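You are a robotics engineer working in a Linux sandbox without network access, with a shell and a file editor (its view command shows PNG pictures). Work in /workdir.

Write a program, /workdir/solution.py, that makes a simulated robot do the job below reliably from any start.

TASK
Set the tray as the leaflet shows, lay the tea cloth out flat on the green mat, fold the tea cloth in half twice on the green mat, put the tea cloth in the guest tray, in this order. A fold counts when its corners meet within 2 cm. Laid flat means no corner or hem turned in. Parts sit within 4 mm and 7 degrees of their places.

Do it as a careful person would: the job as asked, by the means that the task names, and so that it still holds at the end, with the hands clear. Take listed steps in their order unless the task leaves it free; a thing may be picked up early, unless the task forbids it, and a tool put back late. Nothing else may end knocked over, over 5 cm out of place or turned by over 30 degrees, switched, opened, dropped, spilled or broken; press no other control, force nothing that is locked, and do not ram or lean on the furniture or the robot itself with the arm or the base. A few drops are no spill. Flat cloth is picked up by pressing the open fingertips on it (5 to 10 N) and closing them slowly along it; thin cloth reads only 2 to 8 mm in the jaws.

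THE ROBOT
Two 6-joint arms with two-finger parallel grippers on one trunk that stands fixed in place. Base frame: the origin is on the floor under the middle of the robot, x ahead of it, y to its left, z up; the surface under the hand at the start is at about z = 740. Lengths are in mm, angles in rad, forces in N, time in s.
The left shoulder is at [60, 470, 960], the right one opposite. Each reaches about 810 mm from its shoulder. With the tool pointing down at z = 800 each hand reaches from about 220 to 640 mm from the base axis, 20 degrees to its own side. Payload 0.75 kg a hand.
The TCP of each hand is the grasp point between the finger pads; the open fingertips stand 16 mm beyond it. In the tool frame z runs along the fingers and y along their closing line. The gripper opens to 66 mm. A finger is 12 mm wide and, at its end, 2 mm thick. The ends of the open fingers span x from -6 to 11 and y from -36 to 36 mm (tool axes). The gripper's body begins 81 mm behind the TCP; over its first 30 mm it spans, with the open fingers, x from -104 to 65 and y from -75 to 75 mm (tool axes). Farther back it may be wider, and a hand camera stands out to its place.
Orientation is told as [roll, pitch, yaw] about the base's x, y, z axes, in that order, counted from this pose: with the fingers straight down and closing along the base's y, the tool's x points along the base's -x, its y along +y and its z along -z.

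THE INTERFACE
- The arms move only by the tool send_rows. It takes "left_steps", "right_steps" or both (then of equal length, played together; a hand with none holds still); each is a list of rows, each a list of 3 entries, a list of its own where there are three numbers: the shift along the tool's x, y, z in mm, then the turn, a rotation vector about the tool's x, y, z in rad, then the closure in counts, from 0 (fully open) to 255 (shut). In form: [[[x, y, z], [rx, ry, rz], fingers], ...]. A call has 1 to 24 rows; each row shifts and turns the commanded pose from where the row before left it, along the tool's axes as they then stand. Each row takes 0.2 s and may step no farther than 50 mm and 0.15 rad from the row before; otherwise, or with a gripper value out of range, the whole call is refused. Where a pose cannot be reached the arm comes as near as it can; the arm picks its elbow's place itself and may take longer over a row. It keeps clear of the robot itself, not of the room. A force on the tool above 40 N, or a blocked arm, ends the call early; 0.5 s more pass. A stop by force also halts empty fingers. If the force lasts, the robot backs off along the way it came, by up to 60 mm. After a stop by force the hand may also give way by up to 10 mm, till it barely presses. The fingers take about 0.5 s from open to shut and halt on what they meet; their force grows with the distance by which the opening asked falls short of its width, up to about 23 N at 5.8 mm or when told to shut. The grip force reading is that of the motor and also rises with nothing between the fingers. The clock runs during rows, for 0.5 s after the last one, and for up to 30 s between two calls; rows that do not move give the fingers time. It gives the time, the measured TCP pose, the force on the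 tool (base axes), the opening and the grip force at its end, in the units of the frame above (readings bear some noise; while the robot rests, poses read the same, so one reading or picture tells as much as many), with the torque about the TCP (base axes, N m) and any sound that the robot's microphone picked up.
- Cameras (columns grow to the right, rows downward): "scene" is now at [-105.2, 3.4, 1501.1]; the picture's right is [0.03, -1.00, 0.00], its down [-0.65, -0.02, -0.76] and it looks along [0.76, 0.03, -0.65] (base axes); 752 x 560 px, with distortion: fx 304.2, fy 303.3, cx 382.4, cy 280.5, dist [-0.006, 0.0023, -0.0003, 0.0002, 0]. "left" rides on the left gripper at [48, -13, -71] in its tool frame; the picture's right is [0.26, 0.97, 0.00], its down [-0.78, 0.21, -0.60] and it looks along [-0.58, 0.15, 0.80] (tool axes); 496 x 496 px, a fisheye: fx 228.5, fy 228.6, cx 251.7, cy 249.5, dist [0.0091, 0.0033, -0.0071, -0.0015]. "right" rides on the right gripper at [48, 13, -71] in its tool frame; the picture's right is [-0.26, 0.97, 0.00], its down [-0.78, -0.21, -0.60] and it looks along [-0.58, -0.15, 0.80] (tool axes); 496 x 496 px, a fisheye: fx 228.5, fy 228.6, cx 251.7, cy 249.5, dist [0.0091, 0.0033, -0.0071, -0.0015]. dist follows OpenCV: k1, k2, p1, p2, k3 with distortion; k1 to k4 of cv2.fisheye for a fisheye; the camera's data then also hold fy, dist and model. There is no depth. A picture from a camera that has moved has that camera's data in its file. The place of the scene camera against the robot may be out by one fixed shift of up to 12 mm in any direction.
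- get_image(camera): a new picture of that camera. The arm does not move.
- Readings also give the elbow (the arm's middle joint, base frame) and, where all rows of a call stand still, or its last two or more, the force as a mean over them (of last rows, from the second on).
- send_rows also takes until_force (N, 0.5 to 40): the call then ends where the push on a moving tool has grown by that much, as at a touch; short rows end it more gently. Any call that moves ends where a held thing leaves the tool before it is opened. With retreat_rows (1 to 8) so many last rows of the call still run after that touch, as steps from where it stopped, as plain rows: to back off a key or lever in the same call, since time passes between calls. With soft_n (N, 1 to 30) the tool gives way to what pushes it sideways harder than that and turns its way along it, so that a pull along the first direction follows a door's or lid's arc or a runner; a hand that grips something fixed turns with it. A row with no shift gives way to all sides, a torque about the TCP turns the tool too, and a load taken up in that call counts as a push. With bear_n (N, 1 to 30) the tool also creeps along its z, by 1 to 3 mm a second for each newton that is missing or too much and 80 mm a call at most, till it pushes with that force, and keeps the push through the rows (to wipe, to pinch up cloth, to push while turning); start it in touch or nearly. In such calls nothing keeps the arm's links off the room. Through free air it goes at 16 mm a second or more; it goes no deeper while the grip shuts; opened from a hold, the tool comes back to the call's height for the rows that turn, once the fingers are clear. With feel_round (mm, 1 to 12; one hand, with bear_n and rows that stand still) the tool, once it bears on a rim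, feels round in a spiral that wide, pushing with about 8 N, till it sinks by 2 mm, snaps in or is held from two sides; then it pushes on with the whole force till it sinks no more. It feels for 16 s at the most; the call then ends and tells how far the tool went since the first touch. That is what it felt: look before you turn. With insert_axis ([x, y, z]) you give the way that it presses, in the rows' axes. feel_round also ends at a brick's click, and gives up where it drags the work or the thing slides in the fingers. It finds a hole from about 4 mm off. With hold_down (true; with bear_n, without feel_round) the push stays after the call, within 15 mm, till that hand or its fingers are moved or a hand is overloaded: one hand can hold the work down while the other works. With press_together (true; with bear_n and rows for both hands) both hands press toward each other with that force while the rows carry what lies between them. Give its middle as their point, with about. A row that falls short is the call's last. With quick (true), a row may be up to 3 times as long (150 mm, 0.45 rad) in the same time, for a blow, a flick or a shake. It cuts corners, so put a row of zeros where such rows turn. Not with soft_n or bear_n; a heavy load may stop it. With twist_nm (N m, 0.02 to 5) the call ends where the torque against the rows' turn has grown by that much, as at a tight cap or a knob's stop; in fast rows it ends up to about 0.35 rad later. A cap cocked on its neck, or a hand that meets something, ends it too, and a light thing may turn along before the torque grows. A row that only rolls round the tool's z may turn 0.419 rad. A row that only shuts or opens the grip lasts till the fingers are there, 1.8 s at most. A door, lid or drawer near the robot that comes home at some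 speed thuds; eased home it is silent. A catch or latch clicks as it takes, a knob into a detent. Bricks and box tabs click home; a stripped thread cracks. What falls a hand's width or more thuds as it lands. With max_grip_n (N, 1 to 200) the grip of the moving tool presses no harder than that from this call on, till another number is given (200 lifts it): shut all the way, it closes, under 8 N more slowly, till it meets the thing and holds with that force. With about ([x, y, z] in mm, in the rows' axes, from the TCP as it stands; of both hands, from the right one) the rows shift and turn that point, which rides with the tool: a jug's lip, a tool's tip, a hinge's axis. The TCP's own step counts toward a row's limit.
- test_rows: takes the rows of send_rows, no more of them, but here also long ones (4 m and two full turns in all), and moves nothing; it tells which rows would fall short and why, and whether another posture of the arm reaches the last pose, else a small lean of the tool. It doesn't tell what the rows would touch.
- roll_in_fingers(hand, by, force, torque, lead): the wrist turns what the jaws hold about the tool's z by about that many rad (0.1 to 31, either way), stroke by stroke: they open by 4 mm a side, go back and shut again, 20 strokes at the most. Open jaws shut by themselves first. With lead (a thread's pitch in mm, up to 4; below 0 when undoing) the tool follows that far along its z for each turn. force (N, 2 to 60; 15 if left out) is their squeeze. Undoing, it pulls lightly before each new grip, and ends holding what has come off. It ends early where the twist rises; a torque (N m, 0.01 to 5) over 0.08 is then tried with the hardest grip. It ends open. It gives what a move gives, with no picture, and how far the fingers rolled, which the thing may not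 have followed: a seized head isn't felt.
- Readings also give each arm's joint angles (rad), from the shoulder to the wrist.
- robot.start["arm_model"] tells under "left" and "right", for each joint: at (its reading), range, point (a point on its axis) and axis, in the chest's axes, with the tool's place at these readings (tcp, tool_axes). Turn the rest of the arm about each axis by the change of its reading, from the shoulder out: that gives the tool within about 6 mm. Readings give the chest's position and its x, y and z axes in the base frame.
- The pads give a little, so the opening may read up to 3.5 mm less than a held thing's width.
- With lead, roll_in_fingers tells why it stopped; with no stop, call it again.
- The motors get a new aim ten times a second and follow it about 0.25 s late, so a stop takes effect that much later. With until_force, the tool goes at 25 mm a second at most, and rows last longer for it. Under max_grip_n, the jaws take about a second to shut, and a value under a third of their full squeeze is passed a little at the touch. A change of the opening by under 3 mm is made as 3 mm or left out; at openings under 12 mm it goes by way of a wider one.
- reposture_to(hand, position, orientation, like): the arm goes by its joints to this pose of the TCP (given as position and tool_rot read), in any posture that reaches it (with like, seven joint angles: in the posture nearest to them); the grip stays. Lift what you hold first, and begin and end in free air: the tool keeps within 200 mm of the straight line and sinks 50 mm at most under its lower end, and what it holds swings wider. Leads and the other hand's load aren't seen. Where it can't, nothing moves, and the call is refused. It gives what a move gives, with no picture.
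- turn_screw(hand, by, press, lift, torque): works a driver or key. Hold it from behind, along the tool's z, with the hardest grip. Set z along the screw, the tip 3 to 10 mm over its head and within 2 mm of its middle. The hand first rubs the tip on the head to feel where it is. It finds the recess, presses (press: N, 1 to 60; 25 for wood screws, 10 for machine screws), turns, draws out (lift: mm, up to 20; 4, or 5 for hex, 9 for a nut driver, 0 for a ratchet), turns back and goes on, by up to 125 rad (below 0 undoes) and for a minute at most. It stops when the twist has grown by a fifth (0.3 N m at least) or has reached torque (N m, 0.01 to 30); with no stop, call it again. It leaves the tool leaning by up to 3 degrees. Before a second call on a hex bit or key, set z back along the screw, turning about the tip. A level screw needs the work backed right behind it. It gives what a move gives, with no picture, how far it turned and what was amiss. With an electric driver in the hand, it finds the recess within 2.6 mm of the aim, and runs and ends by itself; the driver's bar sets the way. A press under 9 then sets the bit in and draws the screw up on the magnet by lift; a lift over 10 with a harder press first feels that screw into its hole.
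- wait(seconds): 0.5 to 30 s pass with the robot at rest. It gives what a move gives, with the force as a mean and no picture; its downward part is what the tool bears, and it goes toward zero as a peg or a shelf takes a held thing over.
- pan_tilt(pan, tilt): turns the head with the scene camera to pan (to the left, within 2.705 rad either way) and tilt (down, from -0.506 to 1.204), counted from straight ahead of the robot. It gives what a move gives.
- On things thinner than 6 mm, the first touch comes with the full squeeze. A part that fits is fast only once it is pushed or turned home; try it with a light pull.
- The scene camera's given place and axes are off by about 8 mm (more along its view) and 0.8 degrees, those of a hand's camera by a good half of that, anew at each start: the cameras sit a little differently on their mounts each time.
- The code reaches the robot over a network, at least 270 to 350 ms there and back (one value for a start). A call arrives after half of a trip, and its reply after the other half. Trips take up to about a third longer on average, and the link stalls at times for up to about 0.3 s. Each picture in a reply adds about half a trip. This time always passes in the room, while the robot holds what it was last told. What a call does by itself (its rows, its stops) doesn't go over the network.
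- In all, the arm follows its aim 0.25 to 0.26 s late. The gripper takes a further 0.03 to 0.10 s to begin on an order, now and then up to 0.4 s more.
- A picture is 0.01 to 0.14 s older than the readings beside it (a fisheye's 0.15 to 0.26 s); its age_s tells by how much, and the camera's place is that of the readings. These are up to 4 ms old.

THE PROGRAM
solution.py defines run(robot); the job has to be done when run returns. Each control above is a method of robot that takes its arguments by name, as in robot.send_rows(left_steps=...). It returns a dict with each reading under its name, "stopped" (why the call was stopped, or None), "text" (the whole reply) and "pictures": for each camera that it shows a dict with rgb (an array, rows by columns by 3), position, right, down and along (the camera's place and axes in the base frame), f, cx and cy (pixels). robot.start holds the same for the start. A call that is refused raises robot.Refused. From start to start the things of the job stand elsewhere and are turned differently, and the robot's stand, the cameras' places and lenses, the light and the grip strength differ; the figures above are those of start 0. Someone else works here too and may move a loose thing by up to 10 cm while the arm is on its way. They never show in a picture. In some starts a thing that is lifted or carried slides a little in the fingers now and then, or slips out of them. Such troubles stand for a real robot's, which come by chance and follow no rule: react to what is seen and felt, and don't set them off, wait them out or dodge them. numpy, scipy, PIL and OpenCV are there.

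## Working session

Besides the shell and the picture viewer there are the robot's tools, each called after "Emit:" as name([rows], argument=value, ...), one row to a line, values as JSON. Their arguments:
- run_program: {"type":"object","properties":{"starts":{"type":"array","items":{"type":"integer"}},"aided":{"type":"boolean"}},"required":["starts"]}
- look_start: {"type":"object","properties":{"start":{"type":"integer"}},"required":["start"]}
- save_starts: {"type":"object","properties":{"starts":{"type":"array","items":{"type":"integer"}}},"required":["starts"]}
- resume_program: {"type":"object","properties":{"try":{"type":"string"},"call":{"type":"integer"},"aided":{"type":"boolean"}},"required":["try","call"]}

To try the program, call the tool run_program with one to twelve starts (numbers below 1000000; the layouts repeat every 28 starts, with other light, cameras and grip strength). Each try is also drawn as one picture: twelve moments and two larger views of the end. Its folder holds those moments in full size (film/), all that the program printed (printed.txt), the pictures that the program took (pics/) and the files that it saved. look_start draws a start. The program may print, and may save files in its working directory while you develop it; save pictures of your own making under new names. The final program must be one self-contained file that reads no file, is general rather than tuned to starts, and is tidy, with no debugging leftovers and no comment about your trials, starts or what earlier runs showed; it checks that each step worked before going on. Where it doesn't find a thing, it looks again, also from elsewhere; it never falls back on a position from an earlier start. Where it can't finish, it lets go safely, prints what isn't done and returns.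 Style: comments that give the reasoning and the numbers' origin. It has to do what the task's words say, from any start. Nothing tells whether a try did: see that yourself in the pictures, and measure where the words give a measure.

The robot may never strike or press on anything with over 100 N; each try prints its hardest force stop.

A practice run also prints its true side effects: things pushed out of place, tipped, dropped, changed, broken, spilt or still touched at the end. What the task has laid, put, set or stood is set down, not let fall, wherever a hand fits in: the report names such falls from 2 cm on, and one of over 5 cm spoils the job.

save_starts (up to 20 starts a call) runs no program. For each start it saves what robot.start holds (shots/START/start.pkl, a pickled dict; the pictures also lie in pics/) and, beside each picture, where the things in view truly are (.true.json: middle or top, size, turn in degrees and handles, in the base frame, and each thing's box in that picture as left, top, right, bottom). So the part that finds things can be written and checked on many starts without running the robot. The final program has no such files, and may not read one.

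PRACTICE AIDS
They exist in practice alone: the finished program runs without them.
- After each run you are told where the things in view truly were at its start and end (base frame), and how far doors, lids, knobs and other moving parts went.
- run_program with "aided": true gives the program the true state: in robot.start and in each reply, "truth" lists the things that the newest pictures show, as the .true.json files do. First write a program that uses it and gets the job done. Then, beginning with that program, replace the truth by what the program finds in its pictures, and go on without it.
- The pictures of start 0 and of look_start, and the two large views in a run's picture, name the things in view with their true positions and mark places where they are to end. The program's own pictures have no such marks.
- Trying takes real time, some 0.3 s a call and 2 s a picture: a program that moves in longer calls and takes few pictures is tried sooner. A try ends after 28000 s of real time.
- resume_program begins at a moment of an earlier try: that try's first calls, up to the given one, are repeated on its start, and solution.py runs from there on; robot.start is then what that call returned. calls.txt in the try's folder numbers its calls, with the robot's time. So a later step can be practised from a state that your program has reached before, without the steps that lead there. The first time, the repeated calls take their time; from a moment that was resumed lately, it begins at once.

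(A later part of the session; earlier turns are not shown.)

```bash
cd /workdir && cat exp/old84.py
```

```text
# ----------------------------------------------------------------- folding
# A strip's or a packet's place has its x from the first crease to the hems. The crease
# lies toward the robot, so the strip runs from right to left.

HALF = CLOTH / 2
LOWEST_LEAN = 0.73      # leaning further, a gripper's body would meet the table
FOLD_GRIP = 49.0        # the cloth buckles in steps of a sixth of 100 mm; this takes three of them
FOLD_HANG = HALF - 16   # what hangs below the fingertips from a pinched fold line
FOLD_INSET = 17.0       # from an edge to the middle of the 12 mm wide fingertips
CREASE_GRIP = 40.0      # one finger on the mat, the other two steps into the cloth
SCOOP_GRIP, COMB_GRIP = 62.0, 8.0
DRAWN_IN = np.array([-21.0, -9.0])     # how the corners move when the crease is lifted
END_SPAN = 110.0        # between the hands at the strip's end
END_HANG = CLOTH - 28   # what hangs below them
END_TAB = np.array([-25.0, 24.0])       # the right hand's fingertips from the corners that it lays down


def outline_of(place, size):
    """Points round a rectangle."""
    corners = rectangle(place, size)
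    return np.linspace(corners, np.roll(corners, -1, 0), 6, endpoint=False).reshape(-1, 2)


def scooping(xy, height, yaw, opening):
    """The right hand leaning low along a strip, with its lower fingertip at xy and that height."""
    axes = about_z(yaw) @ tool_axes(0.0, LOWEST_LEAN, np.pi / 2)
    return at(xy, TABLE + height) + upper(axes) * opening / 2, axes


def on_crease(yaw, tilt, lean):
    """The left hand's axes astride a crease: tilted along it, and leaning back out of the other's way."""
    return about_z(yaw) @ about_y(-lean) @ tool_axes(-np.pi / 2, tilt)


class Folding(Spreading):

    # ---- the first fold
    # Carried corner to corner, so stiff a cloth buckles into a Z. So the hands pinch the fold line
    # itself and lift it: both halves then hang side by side, equally long, and are laid down together.

    def fold_line(self, tips):
        """The pinches at the middles of the two side hems, whose ends are tips[hand], near one first."""
        poses = {}
        for hand, (near, far) in tips.items():
            inward = left_of(unit(far - near)) * -SIDE[hand]
            poses[hand] = self.touching(hand, (near + far) / 2 + FOLD_INSET * inward, bearing(inward), FOLD_GRIP)
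        if not all(poses.values()):
            raise Trouble("there is no room to pinch the fold line")
        return poses

    def see_tips(self, tips, within):
        """Those corners anew, from each hand's own camera."""
        seen = {}
        for hand, ends in tips.items():
            shape = Shape.seen(self.arms.look(hand), ends.mean(0), 420.0, scale=0.7)
            corners = [shape and shape.nearest(end, within) for end in ends]
            if not all(corners):
                raise Trouble("a corner of the tea cloth is not where it was")
            seen[hand] = shape, np.array([corner.tip for corner in corners])
        return seen

    def first_fold(self, shape):
        arms = self.arms
        tips = np.array([corner.tip for corner in shape.square()])
        tips = {"left": tips[[3, 2]], "right": tips[[0, 1]]}
        self.come_over({hand: arms.swung(hand, point + 120 * UP, axes) for hand, (point, axes) in self.fold_line(tips).items()}, FULL_OPEN)
        arms.grip(HANDS, [FULL_OPEN])
        seen = self.see_tips(tips, 20)
        poses = self.fold_line({hand: ends for hand, (_, ends) in seen.items()})
        for hand, (point, axes) in poses.items():      # the hem is seldom quite straight
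            inward = heading(yaw_of(axes))
            poses[hand] = point + at((seen[hand][0].inside(point[:2], inward, FOLD_INSET) - point[:2]), 0.0), axes
        # A pinch that has taken one step of the cloth too many reads over 8 mm, and its fold would miss.
        if self.pinch(poses, FOLD_GRIP, within=1.8) or max(arms.opening.values()) > 5:
            self.unpinch(HANDS, FOLD_GRIP)
            raise Trouble("the fold line could not be pinched evenly")
        pair = Pair(self.arms, self.room, poses)
        turned = wrap(self.mat[2] + np.pi / 2 - pair.start[3])
        low, high = self.free_width()
        # Leaning hands clear the robot's deck from x = 335 on.
        crease = np.array([max(335.0, self.mat[0] - MAT_SIZE[0] / 2 + 25),
                           np.clip(45.0, *sorted([min(low + HALF + 12, (low + high) / 2),
                                                  max(high - HALF - 12, (low + high) / 2)]))])

        def station(ahead, height):
            return pair.station(crease + ahead * heading(self.mat[2]), TABLE + height, turned)

        # Straight up first, so that both halves are drawn in alike. Then the hands lean back,
        # and the crease comes down flat instead of standing up between the fingers.
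        pair.go([pair.station(pair.start[:2], TABLE + 60)], 12)
        self.check_halves(poses)
        pair.go([pair.station(pair.start[:2], TABLE + 165), station(FOLD_HANG + 50, 165), station(FOLD_HANG + 50, 175)], 12, (0, 0.6, 1.3))
        self.arms.grip(HANDS, [0] * 3)
        # The lower half lags behind by the bend under the fingers; a low drag draws it level.
        down = np.r_[laying(station(FOLD_HANG + 50, 0), station(30, 18), FOLD_HANG - 6), [station(22, 9), station(0, 8)]]
        pair.go(down, 10, np.interp(down[:, 2] - TABLE, (18, 60, 150), (LOWEST_LEAN, 1.0, 1.3)))
        self.slip_off(HANDS)

    def check_halves(self, poses):
        pass

    def strip(self, shape):
        """The place of a cloth that lies neatly folded once; else None."""
        place = shape.place + [0, 0, 0 if shape.size[0] < shape.size[1] else -np.pi / 2]
        place[2] = wrap(place[2] + 0.5, np.pi) - 0.5
        corners = [shape.nearest(point, 25) for point in rectangle(place, (HALF, CLOTH))]
        if not all(corners):
            return None
        # Hems that miss each other by 20 mm make the strip 20 mm longer or 10 mm wider.
        tips = local(place, [corner.tip for corner in corners])
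        widths, lengths = tips[[1, 2], 0] - tips[[0, 3], 0], tips[[3, 2], 1] - tips[[0, 1], 1]
        self.measured = widths, lengths
        return place if (abs(widths - 149) < 13).all() and (abs(lengths - 300) < 17).all() else None

    # ---- the second fold
    # Two layers can't be pinched evenly from above. So the left hand lifts the crease's right end,
    # the right hand slides a finger under the corners there, and both lift the strip. They lay its
    # free end down and bring the held end back onto it; that way neither hand has to turn over.

    def crease_pose(self, end, yaw, depth=11.0):
        """The left hand's pinch at a crease's right end, and its tilt; None if out of reach."""
        for inset in (10.0, 20.0, 30.0):
            pose = self.touching("left", world(np.r_[end, yaw], [depth, inset]), yaw - np.pi / 2, CREASE_GRIP, 0.4)
            if pose:
                return pose, np.arcsin(-pose[1][2, 0])
        return None

    def lifted(self, pinch, tilt, yaw):
        """Where the left hand raises the crease's end to, so that the strip's end slopes down to the corners."""
        return [self.arms.swung("left", pinch[0] + about_z(yaw) @ way,
                                on_crease(yaw, tilt + 0.0025 * way[2], 0.003 * way[2]))
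                for way in ([8, 8, 40], [25, 20, 100])]

    def scoop_path(self, corner, holder, yaw):
        """The right hand's poses, with their openings, round the strip's sloping end: from above and
        in where that is high, then nearly shut along it, which combs both layers out to their corners."""
        along = unit(holder[0][:2] - 10 * left_of(heading(yaw)) - corner)
        for entry in (50, 44, 38):
            path = [(scooping(corner + a * along - depth * left_of(along), height, yaw + turned, opening), opening)
                    for a, depth, height, turned, opening in
                    ((entry, -14, 35, 0.2, SCOOP_GRIP), (entry, -10, 3, 0.2, SCOOP_GRIP), (entry, 19, 3, 0.2, SCOOP_GRIP),
                     (entry, 19, 4, 0.2, COMB_GRIP), (25, 19, 5, 0.0, COMB_GRIP))]
            if all(self.fits("right", pose, opening) and hands_apart([holder, pose]) > -2 for pose, opening in path):
                return path
        return None

    def can_pick(self, place):
        """Whether the hands can take the right end of a strip that lies there."""
        end, corner = rectangle(place, (HALF, CLOTH))[:2]
        found = self.crease_pose(end, place[2])
        holder = found and self.lifted(*found, place[2])[-1]
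        return bool(holder and self.scoop_path(world(np.r_[corner, place[2]], DRAWN_IN), holder, place[2]))

    def slide_for_pick(self, place):
        """Stroke the strip, with a hand on each end, to the nearest place where it can be picked."""
        def way(goal):
            return norm(rectangle(goal, (HALF, CLOTH)) - rectangle(place, (HALF, CLOTH))).max()

        goals = [np.r_[self.mat[:2] + [x, y], yaw] for x in range(-120, 81, 10) for y in range(-80, 81, 10)
                 for yaw in np.arange(-1.6, 0.31, 0.1)]
        # It arrives some 6 mm off. Where the mat is narrow, a corner may lie beside it for this while.
        for least in (5, -15, -40):
            room = [goal for goal in goals if self.margin(outline_of(goal, (HALF, CLOTH))) > least
                    and self.room.distance(at(outline_of(goal, (HALF, CLOTH)), TABLE), ["deck"]) > 5]
            for goal in sorted(room, key=way):
                if all(self.can_pick(goal + off) for off in ([0, 0, 0], [6, -6, 0])):
                    places = np.linspace(place, goal, 5)
                    paths = {hand: self.stroking(hand, [world(p, [-10, SIDE[hand] * (HALF - 35)]) for p in places])
                             for hand in HANDS}
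                    if all(paths.values()):
                        return self.stroke(paths)
        raise Trouble("the mat leaves no place for the second fold within reach")

    def pick_end(self, place):
        """Take the strip's right end with both hands. Returns the left hand's tilt."""
        arms, yaw = self.arms, place[2]
        out, along = heading(yaw), left_of(heading(yaw))
        end, corner = rectangle(place, (HALF, CLOTH))[:2]
        for depth in DEPTHS:
            near = self.close_up({"left": self.crease_pose(end, yaw)[0]}, 70.0, 180.0)["left"]
            found = near and self.crease_pose(near.outmost(-out - along, end, 30), yaw, depth)
            if not found:
                raise Trouble("the end of the crease is not where it was")
            pinch, tilt = found
            self.come_over({"left": (pinch[0] + 30 * UP, pinch[1])}, CREASE_GRIP)
            self.bear_down({"left": pinch}, 4.0)
            arms.glide(["left"], np.linspace(CREASE_GRIP, 14, 6)[1:])
            arms.grip(["left"], [0, 0])
            # A thick bunch holds more of the upper layer than of the lower, and would skew them.
            if 0.6 < arms.opening["left"] < 6.5:
                break
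            self.unpinch(["left"], CREASE_GRIP)
        else:
            raise Trouble("the crease could not be pinched")
        corner = world(np.r_[corner, yaw], DRAWN_IN)
        looking = scooping(corner - 24 * out - 50 * along, 40, yaw, SCOOP_GRIP)
        self.come_over({"right": looking}, SCOOP_GRIP)
        arms.move({"left": self.lifted(pinch, tilt, yaw)}, SLOW)
        for _ in range(2):
            if arms.holds("left") and self.scoop(corner, yaw):
                return tilt
            arms.move({"right": looking}, SLOW)
        arms.move({"left": [self.lifted(pinch, tilt, yaw)[0], (pinch[0] + 8 * UP, pinch[1])]}, SLOW)
        self.unpinch(["left"], CREASE_GRIP)
        raise Trouble("the strip's corners could not be gripped together")

    def scoop(self, corner, yaw):
        """The right hand grips the two corners that lie about there. Returns whether it has both."""
        arms = self.arms
        arms.grip(["right"], [SCOOP_GRIP])
        near = Shape.seen(arms.look("right"), corner, 160.0, TABLE + 3, 0.5, 500)
        path = near and self.scoop_path(near.outmost(about_z(yaw)[:2, :2] @ [0.5, -1], corner, 50), arms.pose("left"), yaw)
        if not path:
            return False
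        (above, _), (beside, _), (under, _), (narrow, _), (end, _) = path
        arms.move({"right": [above, beside, under]}, SLOW)
        arms.move({"right": narrow}, 3, opening=(SCOOP_GRIP, COMB_GRIP))       # the lower finger stays where it is
        arms.move({"right": end}, 5)
        arms.grip(["right"], [0, 0])
        if arms.opening["right"] > 2.15:        # one layer alone reads under 2 mm
            return True
        arms.move({"right": (end[0] + upper(end[1]) * (SCOOP_GRIP - COMB_GRIP) / 2, end[1])}, 4, opening=(12.0, SCOOP_GRIP))
        arms.shift(["right"], lambda axes: [-35 * left_of(heading(yaw)) @ np.eye(2, 3)], SLOW)
        return False

    def end_poses(self, stations, tilt):
        """Both hands at the strip's end; None if they don't fit. A station is the right hand's x, y and
        height, the strip's yaw, and how far (0 to 1) the strip has turned from level to hanging."""
        paths = {hand: [] for hand in HANDS}
        for x, y, height, yaw, hang in stations:
            point = np.array([x, y, TABLE + height])
            # The left hand holds 12 mm nearer to the end, and turns with the crease.
            beside = about_z(yaw) @ [-END_SPAN, -12 * np.cos(hang * np.pi / 2), 12 * np.sin(hang * np.pi / 2)]
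            poses = [self.arms.swung("left", point + beside, on_crease(yaw, tilt + 0.9 * hang, 0.15 * (1 - hang))),
                     self.arms.swung("right", point, scooping(point, 0, yaw, 0)[1])]
            if not all(poses) or hands_apart(poses) < 0 or min(self.room.clearance(pose, 0.0) for pose in poses) < 3:
                return None
            for hand, pose in zip(HANDS, poses):
                paths[hand].append(pose)
        return paths

    def carry_end(self, stations, tilt, speed):
        paths = self.end_poses(stations, tilt)
        if paths is None:
            raise Trouble("the hands can't reach where the strip has to go")
        self.arms.move(paths, speed)

    @staticmethod
    def laying_foot(foot, aside):
        """Stations from the hang until half of the strip lies with its free corners at the place foot.
        The layer that touches first would slide out past the other; a brush that goes aside, toward
        the hems, holds it back."""
        ways = [(-38 - aside, -91, END_HANG + 15), (-38 - 0.7 * aside, -66, END_HANG - 6), (-38, -15, END_HANG - 20),
                (-33, 55, 0.82 * END_HANG), (-38, 109, 0.69 * END_HANG), (-38, 164, 140)]
        return [(*world(foot, way[:2]), way[2], foot[2], 1.0) for way in ways]

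    @staticmethod
    def folding_back(foot, shares):
        """Stations on the quarter circle that brings the held corners onto those at foot."""
        return [(*world(foot, [END_TAB[0], HALF - (HALF - END_TAB[1]) * np.sin(share * np.pi / 2)]),
                 12 + 123 * np.cos(share * np.pi / 2), foot[2], 1 - share) for share in shares]

    def foot_place(self, tilt):
        """Where to lay the free corners: on the mat, and with every station within reach."""
        feet = [np.r_[self.mat[:2] + [x, y], yaw] for x in range(-30, 161, 15) for y in range(-155, 41, 10)
                for yaw in np.arange(-1.2, 0.61, 0.15)]
        for foot in sorted(feet, key=lambda foot: norm(foot[:2] - [485, -100]) + 200 * abs(foot[2])):
            packet = np.r_[world(foot, [-HALF / 2, HALF / 2]), foot[2]]
            leaving = scooping(world(foot, END_TAB + [60, 0]), 12, foot[2], 14.0)
            if self.margin(outline_of(packet, (HALF + 10, HALF + 10))) > 12 and self.fits("right", leaving, 14.0) and self.end_poses(
                    self.laying_foot(foot, 70.0) + self.folding_back(foot + [10, 0, 0], (0.5, 1)), tilt):
                return foot
        raise Trouble("the mat leaves no place for the second fold within reach")

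    def second_fold(self, place):
        arms = self.arms
        tilt = self.pick_end(place)
        goal = self.foot_place(tilt)
        start = np.r_[arms.pose("right")[0][:2], place[2]]
        self.carry_end([(*world(start, way[:2]), way[2], place[2], hang) for *way, hang in
                        ((25, 0, 70, 0.3), (35, 0, 140, 0.7), (35, 15, 220, 1), (35, 35, END_HANG + 25, 1))], tilt, 12)
        # One layer reads about 1 mm, two read over 2.
        if arms.opening["right"] < 1.6:
            raise Trouble("the right hand has not got both corners")
        for aside in ASIDE:
            stations = self.laying_foot(goal, aside)
            self.carry_end([np.add(stations[0], [0, 30, 15, 0, 0]), stations[0]], tilt, 16)
            arms.grip(HANDS, [0] * 4)       # the swinging dies away
            self.carry_end(stations[1:], tilt, 12)
            foot = self.see_foot(goal)
            self.carry_end(self.folding_back(foot, (0, 0.22, 0.44)), tilt, SLOW)
            arms.grip(HANDS, [0])
            corners = self.see_corners(arms.look("right"), foot)
            if norm(corners[0] - corners[1]) < 17 or aside == ASIDE[-1]:
                break
            self.carry_end([np.add(station, [0, 0, 15, 0, 0]) for station in stations[:1:-1]], tilt, 16)
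        foot[:2] = corners.mean(0)
        self.carry_end(self.folding_back(foot, (0.6, 0.78, 0.89, 1)), tilt, SLOW)
        # Drawn out backward, the lower finger would drag the upper half along. Sideways it
        # can't, because the left hand still holds the crease.
        point, axes = arms.pose("right")
        arms.move({"right": (point + 7 * upper(axes), axes)}, 4, opening=14.0)
        arms.grip(["right"], [14.0])
        arms.shift(["right"], lambda axes: [about_z(foot[2]) @ way for way in ([25, 0, 0], [48, -8, 0], [48, -40, 40])], SLOW)
        self.let_go(["left"])
        return foot

    def see_foot(self, goal):
        """The place of the strip's free corners, from the scene camera."""
        shape = Shape.seen(self.arms.look("scene"), world(goal, [-HALF / 2, 0]), 320.0, least_area=3000)
        if shape is None:
            raise Trouble("the strip's free end is not to be seen")
        out, along = heading(goal[2]), left_of(heading(goal[2]))
        end, corner = (shape.outmost(s * out - along, world(goal, [(s - 1) * HALF / 2, 0]), 80) for s in (-1, 1))
        if abs(norm(corner - end) - HALF) > 30:
            raise Trouble("the strip's free end does not lie flat")
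        return np.r_[corner, bearing(corner - end)]

    @staticmethod
    def see_corners(view, foot):
        """The two outermost corners of those near the place foot: toward the hems, and toward the end."""
        shape = Shape.seen(view, foot[:2], 120.0, TABLE + 3, 0.4, 300)
        if shape is None:
            raise Trouble("the corners are not to be seen")
        out, along = heading(foot[2]), left_of(heading(foot[2]))
        return np.array([shape.outmost(way, foot[:2], 36) for way in (out - 0.3 * along, 0.3 * out - along)])


ASIDE = (55.0, 70.0, 71.0)
DEPTHS = (11.0, 7.0, 14.0)
```

```bash
cd /workdir && cat src/10_geometry.py src/40_arms.py
```

```text
import re
from contextlib import suppress
from itertools import product

import cv2
import numpy as np
from scipy.optimize import least_squares
from scipy.spatial.transform import Rotation

HANDS = ("left", "right")
SIDE = {"left": 1.0, "right": -1.0}
UP = np.array([0.0, 0.0, 1.0])
TABLE = 740.0                       # top of the table and of the mat


class Trouble(Exception):
    """A step could not be done; the text says which."""


class Crowded(Trouble):
    def __init__(self):
        super().__init__("the hands would touch each other")


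# ---------------------------------------------------------------- geometry

def unit(v):
    v = np.asarray(v, float)
    return v / (np.linalg.norm(v, axis=-1, keepdims=True) + 1e-12)


def norm(v):
    return np.linalg.norm(v, axis=-1)


def at(xy, z):
    """The point(s) xy at height z."""
    xy = np.asarray(xy, float)[..., :2]
    return np.concatenate([xy, np.broadcast_to(np.asarray(z, float), xy.shape[:-1])[..., None]], -1)


def heading(angle):
    return np.stack([np.cos(angle), np.sin(angle)], -1)


def bearing(v):
    return np.arctan2(v[..., 1], v[..., 0])


def wrap(angle, period=2 * np.pi):
    return (angle + period / 2) % period - period / 2


def turn(vector):
    return cv2.Rodrigues(np.asarray(vector, float))[0]


def turn_of(matrix):
    return Rotation.from_matrix(matrix).as_rotvec()


def about_z(a):
    c, s = np.cos(a), np.sin(a)
    return np.array([[c, -s, 0], [s, c, 0], [0, 0, 1.0]])


def about_y(a):
    c, s = np.cos(a), np.sin(a)
    return np.array([[c, 0, s], [0, 1.0, 0], [-s, 0, c]])


def tool_axes(yaw, tilt=0.0, toward=None):
    """Tool axes: fingers down, the hand camera looking along yaw, then the fingers
    swung by tilt toward the bearing `toward` (yaw itself if left out)."""
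    toward = yaw if toward is None else toward
    swing = turn(tilt * np.array([np.sin(toward), -np.cos(toward), 0.0]))
    return swing @ about_z(yaw) @ np.diag([-1.0, 1.0, -1.0])


def yaw_of(axes):
    return bearing(axes[:, 1]) - np.pi / 2


def left_of(v):
    return np.stack([-v[..., 1], v[..., 0]], -1)


def rectangle(place, size):
    """Corners, counter-clockwise from the near right, of a rectangle at (x, y, yaw)."""
    signs = np.array([[-1, -1], [1, -1], [1, 1], [-1, 1]]) * np.asarray(size) / 2
    return place[:2] + signs @ about_z(place[2])[:2, :2].T


def local(place, points):
    """Points in the axes of a thing at (x, y, yaw)."""
    return (np.asarray(points, float)[..., :2] - place[:2]) @ about_z(place[2])[:2, :2]


def world(place, points):
    return np.asarray(points, float) @ about_z(place[2])[:2, :2].T + place[:2]


# -------------------------------------------------------------- kinematics
# Lengths are those of robot.start["arm_model"] with all joints at zero. The
# reading's third joint is fixed and left out; the left arm's roll joints count
# the other way round.

SHOULDER = {"left": np.array([60.0, 470.0, 960.0]), "right": np.array([60.0, -470.0, 960.0])}
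JOINT_SIGN = {"left": np.array([-1.0, 1, 1, -1, 1, -1]), "right": np.ones(6)}
UPPER_ARM = np.array([59.6, 0.0, 300.0])
FOREARM = 300.0
HAND = 199.7
# The joints' ranges less a margin; the elbow and the wrist also stay clear of straight.
JOINT_LOW = np.array([-2.9, -1.7, 0.47, -2.9, 0.2, -2.9])
JOINT_HIGH = np.array([2.9, 1.17, 3.0, 2.9, 2.1, 2.9])


def forward(hand, q):
    """TCP, tool axes, elbow and wrist at joint angles q."""
    upper = about_z(q[0]) @ about_y(q[1])
    fore = upper @ about_y(q[2])
    axes = fore @ about_z(q[3]) @ about_y(q[4]) @ about_z(q[5])
    elbow = SHOULDER[hand] + upper @ UPPER_ARM
    wrist = elbow + FOREARM * fore[:, 2]
    return wrist + HAND * axes[:, 2], axes, elbow, wrist


def inverse(hand, position, axes):
    """Elbow-up joint angles for a pose, or None beyond the arm's length."""
    w = position - HAND * axes[:, 2] - SHOULDER[hand]
    a, kink = norm(UPPER_ARM), np.arctan2(UPPER_ARM[0], UPPER_ARM[2])
    cosine = (w @ w - a * a - FOREARM ** 2) / (2 * a * FOREARM)
    if abs(cosine) > 1:
        return None
    bend = np.arccos(cosine)
    q0 = np.arctan2(w[1], w[0])
    q1 = (np.arctan2(norm(w[:2]), w[2]) - kink
          - np.arctan2(FOREARM * np.sin(bend), a + FOREARM * cosine))
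    q2 = bend + kink
    m = (about_z(q0) @ about_y(q1 + q2)).T @ axes
    return np.array([q0, q1, q2, np.arctan2(m[1, 2], m[0, 2]),
                     np.arccos(np.clip(m[2, 2], -1, 1)), np.arctan2(m[2, 1], -m[2, 0])])


def camera_mount(hand):
    """Nominal place and axes (right, down, along) of a hand camera in its tool frame."""
    s = SIDE[hand]
    along = unit([-0.5767, 0.1528 * s, 0.8025])
    right = np.array([0.256 * s, 0.9667, 0.0])
    right = unit(right - along * (right @ along))
    return np.array([48.0, -12.7 * s, -70.7]), np.stack([right, np.cross(along, right), along], 1)


MOUNT = {hand: camera_mount(hand) for hand in HANDS}


# ------------------------------------------------------------------ motion
# A joint comes to rest short of its aim by its friction, and the shoulder and elbow sag.
# Both were read off joint angles against commands and are added to the aim beforehand.

FRICTION = np.array([2.3, 12.5, 7.0, 2.5, 3.0, 2.5]) * 1e-3     # rad
TAKE_UP = np.array([2.0, 2.0, 5.0, 4.0, 4.0, 4.0]) * 1e-3       # travel over which it is added
STIFFNESS = 2.0                         # N per mm that the aim lies below a surface
FULL_OPEN = 66.0
FAST, STEADY, SLOW = 34.0, 20.0, 8.0    # mm a row
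TRUNK_FRONT, TRUNK_SIDE = 183.0, 330.0  # the robot keeps its wrists out of this space
TURN_ARM = 300.0                        # a turn of 1 rad counts as so many mm of path


def sag(hand, q):
    elbow, wrist = (norm((p - SHOULDER[hand])[:2]) for p in forward(hand, q)[2:])
    return np.array([0, 2.3e-5 * (elbow + 1.4 * wrist), 2.7e-5 * (wrist - elbow), 0, 0, 0])


def resampled(rows, at_these, given_at):
    return np.stack([np.interp(at_these, given_at, column) for column in rows.T], 1)


def between(a, b, share):
    """The pose that share of the way from pose a to pose b."""
    return a[0] + share * (b[0] - a[0]), a[1] @ turn(share * turn_of(a[1].T @ b[1]))


class Arms:
    """Both arms in the calibrated frame. A pose is (fingertips' middle, tool axes)."""

    def __init__(self, robot):
        self.robot = robot
        self.calibration = Calibration(np.zeros(3), np.zeros(3))
        self.q, self.opening, self.force = {}, {}, {}
        self._read(robot.start)
        self.aim = {hand: self.q[hand] - sag(hand, self.q[hand]) for hand in HANDS}
        self.closure = {hand: 0 for hand in HANDS}

    def _read(self, reply):
        self.reply = reply
        for hand in HANDS:
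            axes = Rotation.from_euler("xyz", reply[hand + "_tool_rot"]).as_matrix() @ tool_axes(0.0)
            q = inverse(hand, np.array(reply[hand + "_position"], float), axes)
            read = np.array(reply[hand + "_joint angles"])[[0, 1, 3, 4, 5, 6]] * JOINT_SIGN[hand]
            self.q[hand] = q if q is not None and abs(q - read).max() < 0.02 else read
            self.opening[hand] = reply[hand + "_grip_width"]
            self.force[hand] = np.array(reply.get(hand + "_mean force", reply[hand + "_contact_force"]))

    def pose(self, hand, q=None):
        position, axes = self.calibration.tool(hand, self.q[hand] if q is None else q)
        return position + axes @ TIP, axes

    def joints(self, hand, pose):
        return self.calibration.joints(hand, pose[0] - pose[1] @ TIP, pose[1])

    def look(self, camera):
        view = View(camera, self.robot.get_image(camera=camera)["pictures"][camera])
        view.opening = self.opening.get(camera)
        view.image *= self.calibration.gain.get(camera, 1)
        return self.calibration.place(view)

    def _send(self, aims, **options):
        """Play joint aims, one a row and hand. Returns whether a force that was asked for stopped it."""
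        count = len(next(iter(aims.values())))
        size, first = int(np.ceil(count / np.ceil(count / 24))), 0
        held = {hand: self.opening[hand] for hand in aims if self.holds(hand) and aims[hand][-1][1] == 255}
        while first < count:
            chunks = {hand: series[first:first + size] for hand, series in aims.items()}
            try:
                reply = self.robot.send_rows(**{hand + "_steps": self._rows(hand, chunks[hand]) for hand in aims}, **options)
            except self.robot.Refused as refusal:
                raise Trouble("a move was refused: %s" % refusal) from None
            self._read(reply)
            for hand in aims:
                self.aim[hand], self.closure[hand] = chunks[hand][-1]
            stopped = reply["stopped"]
            if stopped:
                for hand in aims:       # a stop sets the command to the measured pose
                    self.aim[hand] = self.q[hand].copy()
                if "as was asked" in stopped:
                    return True
                # Cloth that only brushes a pad counts as a thing that got lost, too.
                if "left the tool" not in stopped or any(self.opening[hand] < max(0.6, width - 12) for hand, width in held.items()):
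                    raise Trouble("a move was " + stopped.split(";")[0])
                first += max(int(re.search(r"row (\d+)", stopped)[1]) - 2, 1)
                continue
            short = re.findall(r"short by ([\d.]+) mm", reply["text"])
            if short:
                for hand in aims:       # the command now lies where the arm got to
                    self.aim[hand] = self.q[hand] - sag(hand, self.q[hand])
                if max(map(float, short)) > 12:
                    raise Trouble("an arm fell short of its aim")
            first += size
        return False

    def _rows(self, hand, aims):
        poses = [forward(hand, aim)[:2] for aim in [self.aim[hand]] + [aim for aim, _ in aims]]
        return [[((b[0] - a[0]) @ a[1]).round(3).tolist(), turn_of(a[1].T @ b[1]).round(5).tolist(), int(closure)]
                for a, b, (_, closure) in zip(poses, poses[1:], aims)]

    def holds(self, hand):
        return self.closure[hand] == 255 and self.opening[hand] > 0.6

    def _track(self, hand, poses, lengths, shares):
        """Joint angles now and at those shares of a chain of straight lines from the present pose."""
        chain = [self.pose(hand)] + poses
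        ends = np.r_[0, np.cumsum(lengths)]
        track = [self.q[hand]]
        for s in shares * ends[-1]:
            i = min(np.searchsorted(ends, s, "right"), len(poses)) - 1
            track.append(self.joints(hand, between(chain[i], chain[i + 1], (s - ends[i]) / lengths[i])))
        if track[-1] is None:
            raise Trouble("the %s hand can't reach %s" % (hand, poses[-1][0].round()))
        # Where the line leaves the arm's range, the joints go straight across the gap.
        known = [i for i, q in enumerate(track) if q is not None]
        return resampled(np.array([track[i] for i in known]), np.arange(len(track)), known)

    def _parts(self, hand, track, spin):
        """Into how many rows each step of a track has to be cut. A wrist that has to spin round
        swings the hand off its line, so it may do so only when empty and high up."""
        poses = [forward(hand, q)[:2] for q in track]
        jumps = abs(np.diff(track, axis=0)).max(1)
        if not spin and any(jump > 1.2 and (self.holds(hand) or pose[0][2] < 880) for jump, pose in zip(jumps, poses)):
            raise Trouble("a wrist would have to spin round on the way")
        return np.ceil([max(norm(b[0] - a[0]) / 41, norm(turn_of(a[1].T @ b[1])) / 0.125, jump / (0.1 if jump > 1.2 else 0.4), 1)
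                        for a, b, jump in zip(poses, poses[1:], jumps)])

    def _lengths(self, hand, poses):
        chain = [self.pose(hand)] + poses
        return [max(norm(b[0] - a[0]), TURN_ARM * norm(turn_of(a[1].T @ b[1])), 1e-3)
                for a, b in zip(chain, chain[1:])]

    def move(self, paths, speed=FAST, opening=None, free=True, spin=False, **options):
        """Move hands through poses: paths is {hand: pose or list of poses}. Paths with equally
        many poses keep step. opening is one width, or two between which it changes on the way.
        free says that the hands end clear of everything."""
        paths = {hand: path if isinstance(path, list) else [path] for hand, path in paths.items()}
        lengths = {hand: self._lengths(hand, path) for hand, path in paths.items()}
        if len({len(path) for path in paths.values()}) == 1:
            lengths = dict.fromkeys(paths, np.max(list(lengths.values()), 0))
        length = max(sum(legs) for legs in lengths.values())
        # Ease in and out, so that nothing swings and the joints end on their friction's edge.
        pace = np.ones(int(np.ceil(length / speed)))
        if length > 8:
            pace = np.r_[0.5, pace[1:], 0.55, 0.25]
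        shares = np.cumsum(pace) / pace.sum()
        tracks = {hand: self._track(hand, path, lengths[hand], shares) for hand, path in paths.items()}
        rows = np.r_[0, np.cumsum(np.max([self._parts(hand, track, spin) for hand, track in tracks.items()], 0))]
        shares = np.interp(np.arange(rows[-1]) + 1, rows, np.r_[0, shares])
        tracks = {hand: resampled(track, np.arange(rows[-1]) + 1, rows) for hand, track in tracks.items()}
        aims, leans = {}, {}
        for hand, track in tracks.items():
            closures = [self.closure[hand] if opening is None else
                        self.counts(np.interp(share, (0, 1), np.broadcast_to(opening, 2))) for share in shares]
            before = self.q[hand]
            lean = np.clip((self.aim[hand] + sag(hand, before) - before) / FRICTION, -1, 1)
            aims[hand], sure = [], np.zeros(6)
            for q, closure in zip(track, closures):
                lean = np.clip(lean + (q - before) / TAKE_UP, -1, 1)
                sure = np.where((q - before) * lean >= 0, sure + abs(q - before), 0)
                aims[hand].append((q - sag(hand, q) + lean * FRICTION, closure))
                before = q
            leans[hand] = lean, sure > 2 * TAKE_UP
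        gaps = [hands_apart([self.pose(hand, tracks[hand][i] if hand in tracks else None) for hand in HANDS])
                for i in range(len(shares))]
        if min(gaps) < min(-4.0, gaps[0] - 1):      # the model is some 15 mm too fat
            raise Crowded()
        stopped = self._send(aims, **options)
        if free and not stopped:
            # What a joint still lacks is a steady error of the aim; later moves make up for it.
            for hand, (lean, moved) in leans.items():
                resting = self.q[hand] - sag(hand, self.q[hand]) + lean * FRICTION
                self.aim[hand] = np.where(moved, resting, self.aim[hand])
        return stopped

    def centre(self, targets, offset=np.zeros(3), within=0.7):
        """Bring the fingertips, or a point at that offset from them in the tool's axes, over
        {hand: (x, y)}. Only the arm's foot and the wrist turn: they have little friction."""
        def spot(hand, q):
            position, axes = self.calibration.tool(hand, q)
            return (position + axes @ (TIP + offset))[:2]

        for _ in range(4):
            aims = {}
            for hand, target in targets.items():
                here = spot(hand, self.q[hand])
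                if norm(target[:2] - here) > within:
                    joints = np.eye(6)[[0, 4]]
                    levers = np.array([spot(hand, self.q[hand] + 1e-3 * j) - here for j in joints]) / 1e-3
                    change = np.linalg.solve(levers.T, target[:2] - here) @ joints
                    aims[hand] = [(self.aim[hand] + np.clip(1.1 * change, -0.03, 0.03), self.closure[hand])]
            if not aims:
                break
            self._send(aims)

    @staticmethod
    def counts(opening):
        return int(round(255 * (1 - np.clip(opening / FULL_OPEN, 0, 1))))

    def grip(self, hands, openings, **options):
        """Rows that stand still and take the fingers through these openings (mm)."""
        self._send({hand: [(self.aim[hand], self.counts(w)) for w in openings] for hand in hands}, **options)

    def glide(self, hands, openings):
        """The same at an even 0.2 s a row: a slight roll to and fro keeps rows from waiting."""
        roll = np.array([0, 0, 0, 0, 0, 0.002])
        aims = {hand: self.aim[hand] for hand in hands}
        self._send({hand: [(aims[hand] + i % 2 * roll, self.counts(w)) for i, w in enumerate(openings)] for hand in hands})

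    def press(self, hands, force):
        """With the fingertips on something, shift their aim until they push with about that force.
        Returns how far each aim was raised."""
        raised = dict.fromkeys(hands, 0.0)
        for _ in range(5):
            aims = {}
            for hand in hands:
                step = np.clip((self.force[hand][2] - force) / STIFFNESS, -4, 3)
                position, axes = forward(hand, self.aim[hand])[:2]
                aim = inverse(hand, position + step * UP, axes)
                if abs(step) > 1.2 and aim is not None:
                    aims[hand] = [(aim, self.closure[hand])]
                    raised[hand] += step
            if not aims:
                break
            self._send(aims)
        return raised

    def reaches(self, hand, pose):
        """Whether the pose leaves every joint room for corrections."""
        q = self.joints(hand, pose)
        if q is None or (q < JOINT_LOW + 0.09).any() or (q > JOINT_HIGH - 0.06).any():
            return False
        wrist = forward(hand, q)[3]
        return wrist[0] > TRUNK_FRONT or abs(wrist[1]) > TRUNK_SIDE

    def swung(self, hand, point, axes, least=0.0, most=1.3):
        """A pose at point: these axes with the fingers swung away from the shoulder (close by,
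        toward it) just as far as the reach needs. None if there is none."""
        outward = bearing(point - SHOULDER[hand])
        for tilt in sorted(np.arange(least - 0.6, most + 1e-6, 0.03), key=lambda tilt: abs(tilt - least)):
            pose = np.array(point, float), turn(tilt * np.array([np.sin(outward), -np.cos(outward), 0])) @ axes
            if self.reaches(hand, pose):
                return pose
        return None

    def reaching(self, hand, point, yaw=None, least=0.0, most=1.0):
        """The same from upright fingers."""
        yaw = bearing(point - SHOULDER[hand]) if yaw is None else yaw
        return self.swung(hand, point, tool_axes(yaw), least, most)

    def shift(self, hands, ways, speed):
        """Move hands through the offsets ways(tool axes) from where they are, as far as they reach."""
        paths = {}
        for hand in hands:
            point, axes = self.pose(hand)
            path = [self.swung(hand, point + way, axes) for way in ways(axes)]
            if any(path):
                paths[hand] = [pose for pose in path if pose]
        if paths:
            self.move(paths, speed)

    def parked(self, hand):
        """Beside the table's middle, where the hand hides nothing from the scene camera."""
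        return np.array([290.0, 640.0 * SIDE[hand], 985.0]), tool_axes(0.0)

    def park(self, hands=HANDS):
        paths = {}
        for hand in hands:
            position, axes = self.pose(hand)
            # Up first: at 900 the fingertips clear all that stands on the table.
            rise = self.swung(hand, at(position, 900.0), axes) if position[2] < 880 else None
            paths[hand] = ([rise] if rise else []) + [self.parked(hand)]
        # Hands that are in each other's way go one by one; where rising would meet, straight out.
        for order in ([hands], [hands[:1], hands[1:]], [hands[1:], hands[:1]]):
            for first in (0, -1):
                try:
                    for group in filter(None, order):
                        self.move({hand: paths[hand][first:] for hand in group}, spin=True)
                    return
                except Crowded:
                    pass
        raise Crowded()


def calibrate(arms):
    """Find mat and tray, and fit the errors of arms and cameras."""
    arms.park()
    for pan, tilt in ((0.0, 0.85), (0.0, 0.7), (0.25, 0.95), (-0.25, 0.95)):
        arms.robot.pan_tilt(pan=pan, tilt=tilt)
        arms.robot.wait(seconds=0.5)
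        scene = arms.look("scene")
        mat, tray = find_mat_and_tray(scene)
        if mat is not None and tray is not None:
            break
    else:
        raise Trouble("the green mat or the guest tray was not found")
    calibration = arms.calibration = Calibration(mat, tray)
    views = {"scene": [scene], "left": [], "right": []}
    # Each hand looks at the edges from places and turns that move every joint. Entries:
    # x from the mat's middle, y from it toward the hand's side, height, yaw inward, tilt.
    near_mat = [(-160, 40, 980, 0.2, 0.0), (-60, 20, 900, 0.9, 0.4), (-150, 0, 890, -0.1, 0.0)]
    aside = [(-130, 290, 960, 0.5, 0.0), (0, 270, 900, 0.8, 0.0), (-140, 250, 900, 0.0, 0.35)]
    for first in HANDS:
        for stations in zip(near_mat, aside):
            poses = {}
            for hand in HANDS:
                x, y, z, yaw, tilt = stations[hand != first]
                point = at(mat[:2] + [x, y * SIDE[hand]], z)
                point[0] = np.clip(point[0], 280, 430)      # short of the leaflet
                poses[hand] = arms.reaching(hand, point, -yaw * SIDE[hand], tilt)
            arms.move({hand: pose for hand, pose in poses.items() if pose})
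            arms.grip(HANDS, [FULL_OPEN])
            for hand in HANDS:
                views[hand].append(arms.look(hand))
    for series in views.values():
        calibration.balance(series)
        for view in series:
            calibration.add(view, ["mat", "tray"] + ["fingers"] * (view.name in HANDS))
    fitted = calibration.solve()
    for hand in HANDS:
        if fitted.get((hand, "mat"), 0) < 200 or fitted.get((hand, "fingers"), 0) < 100:
            raise Trouble("the %s hand's camera could not be calibrated" % hand)
    return fitted
```

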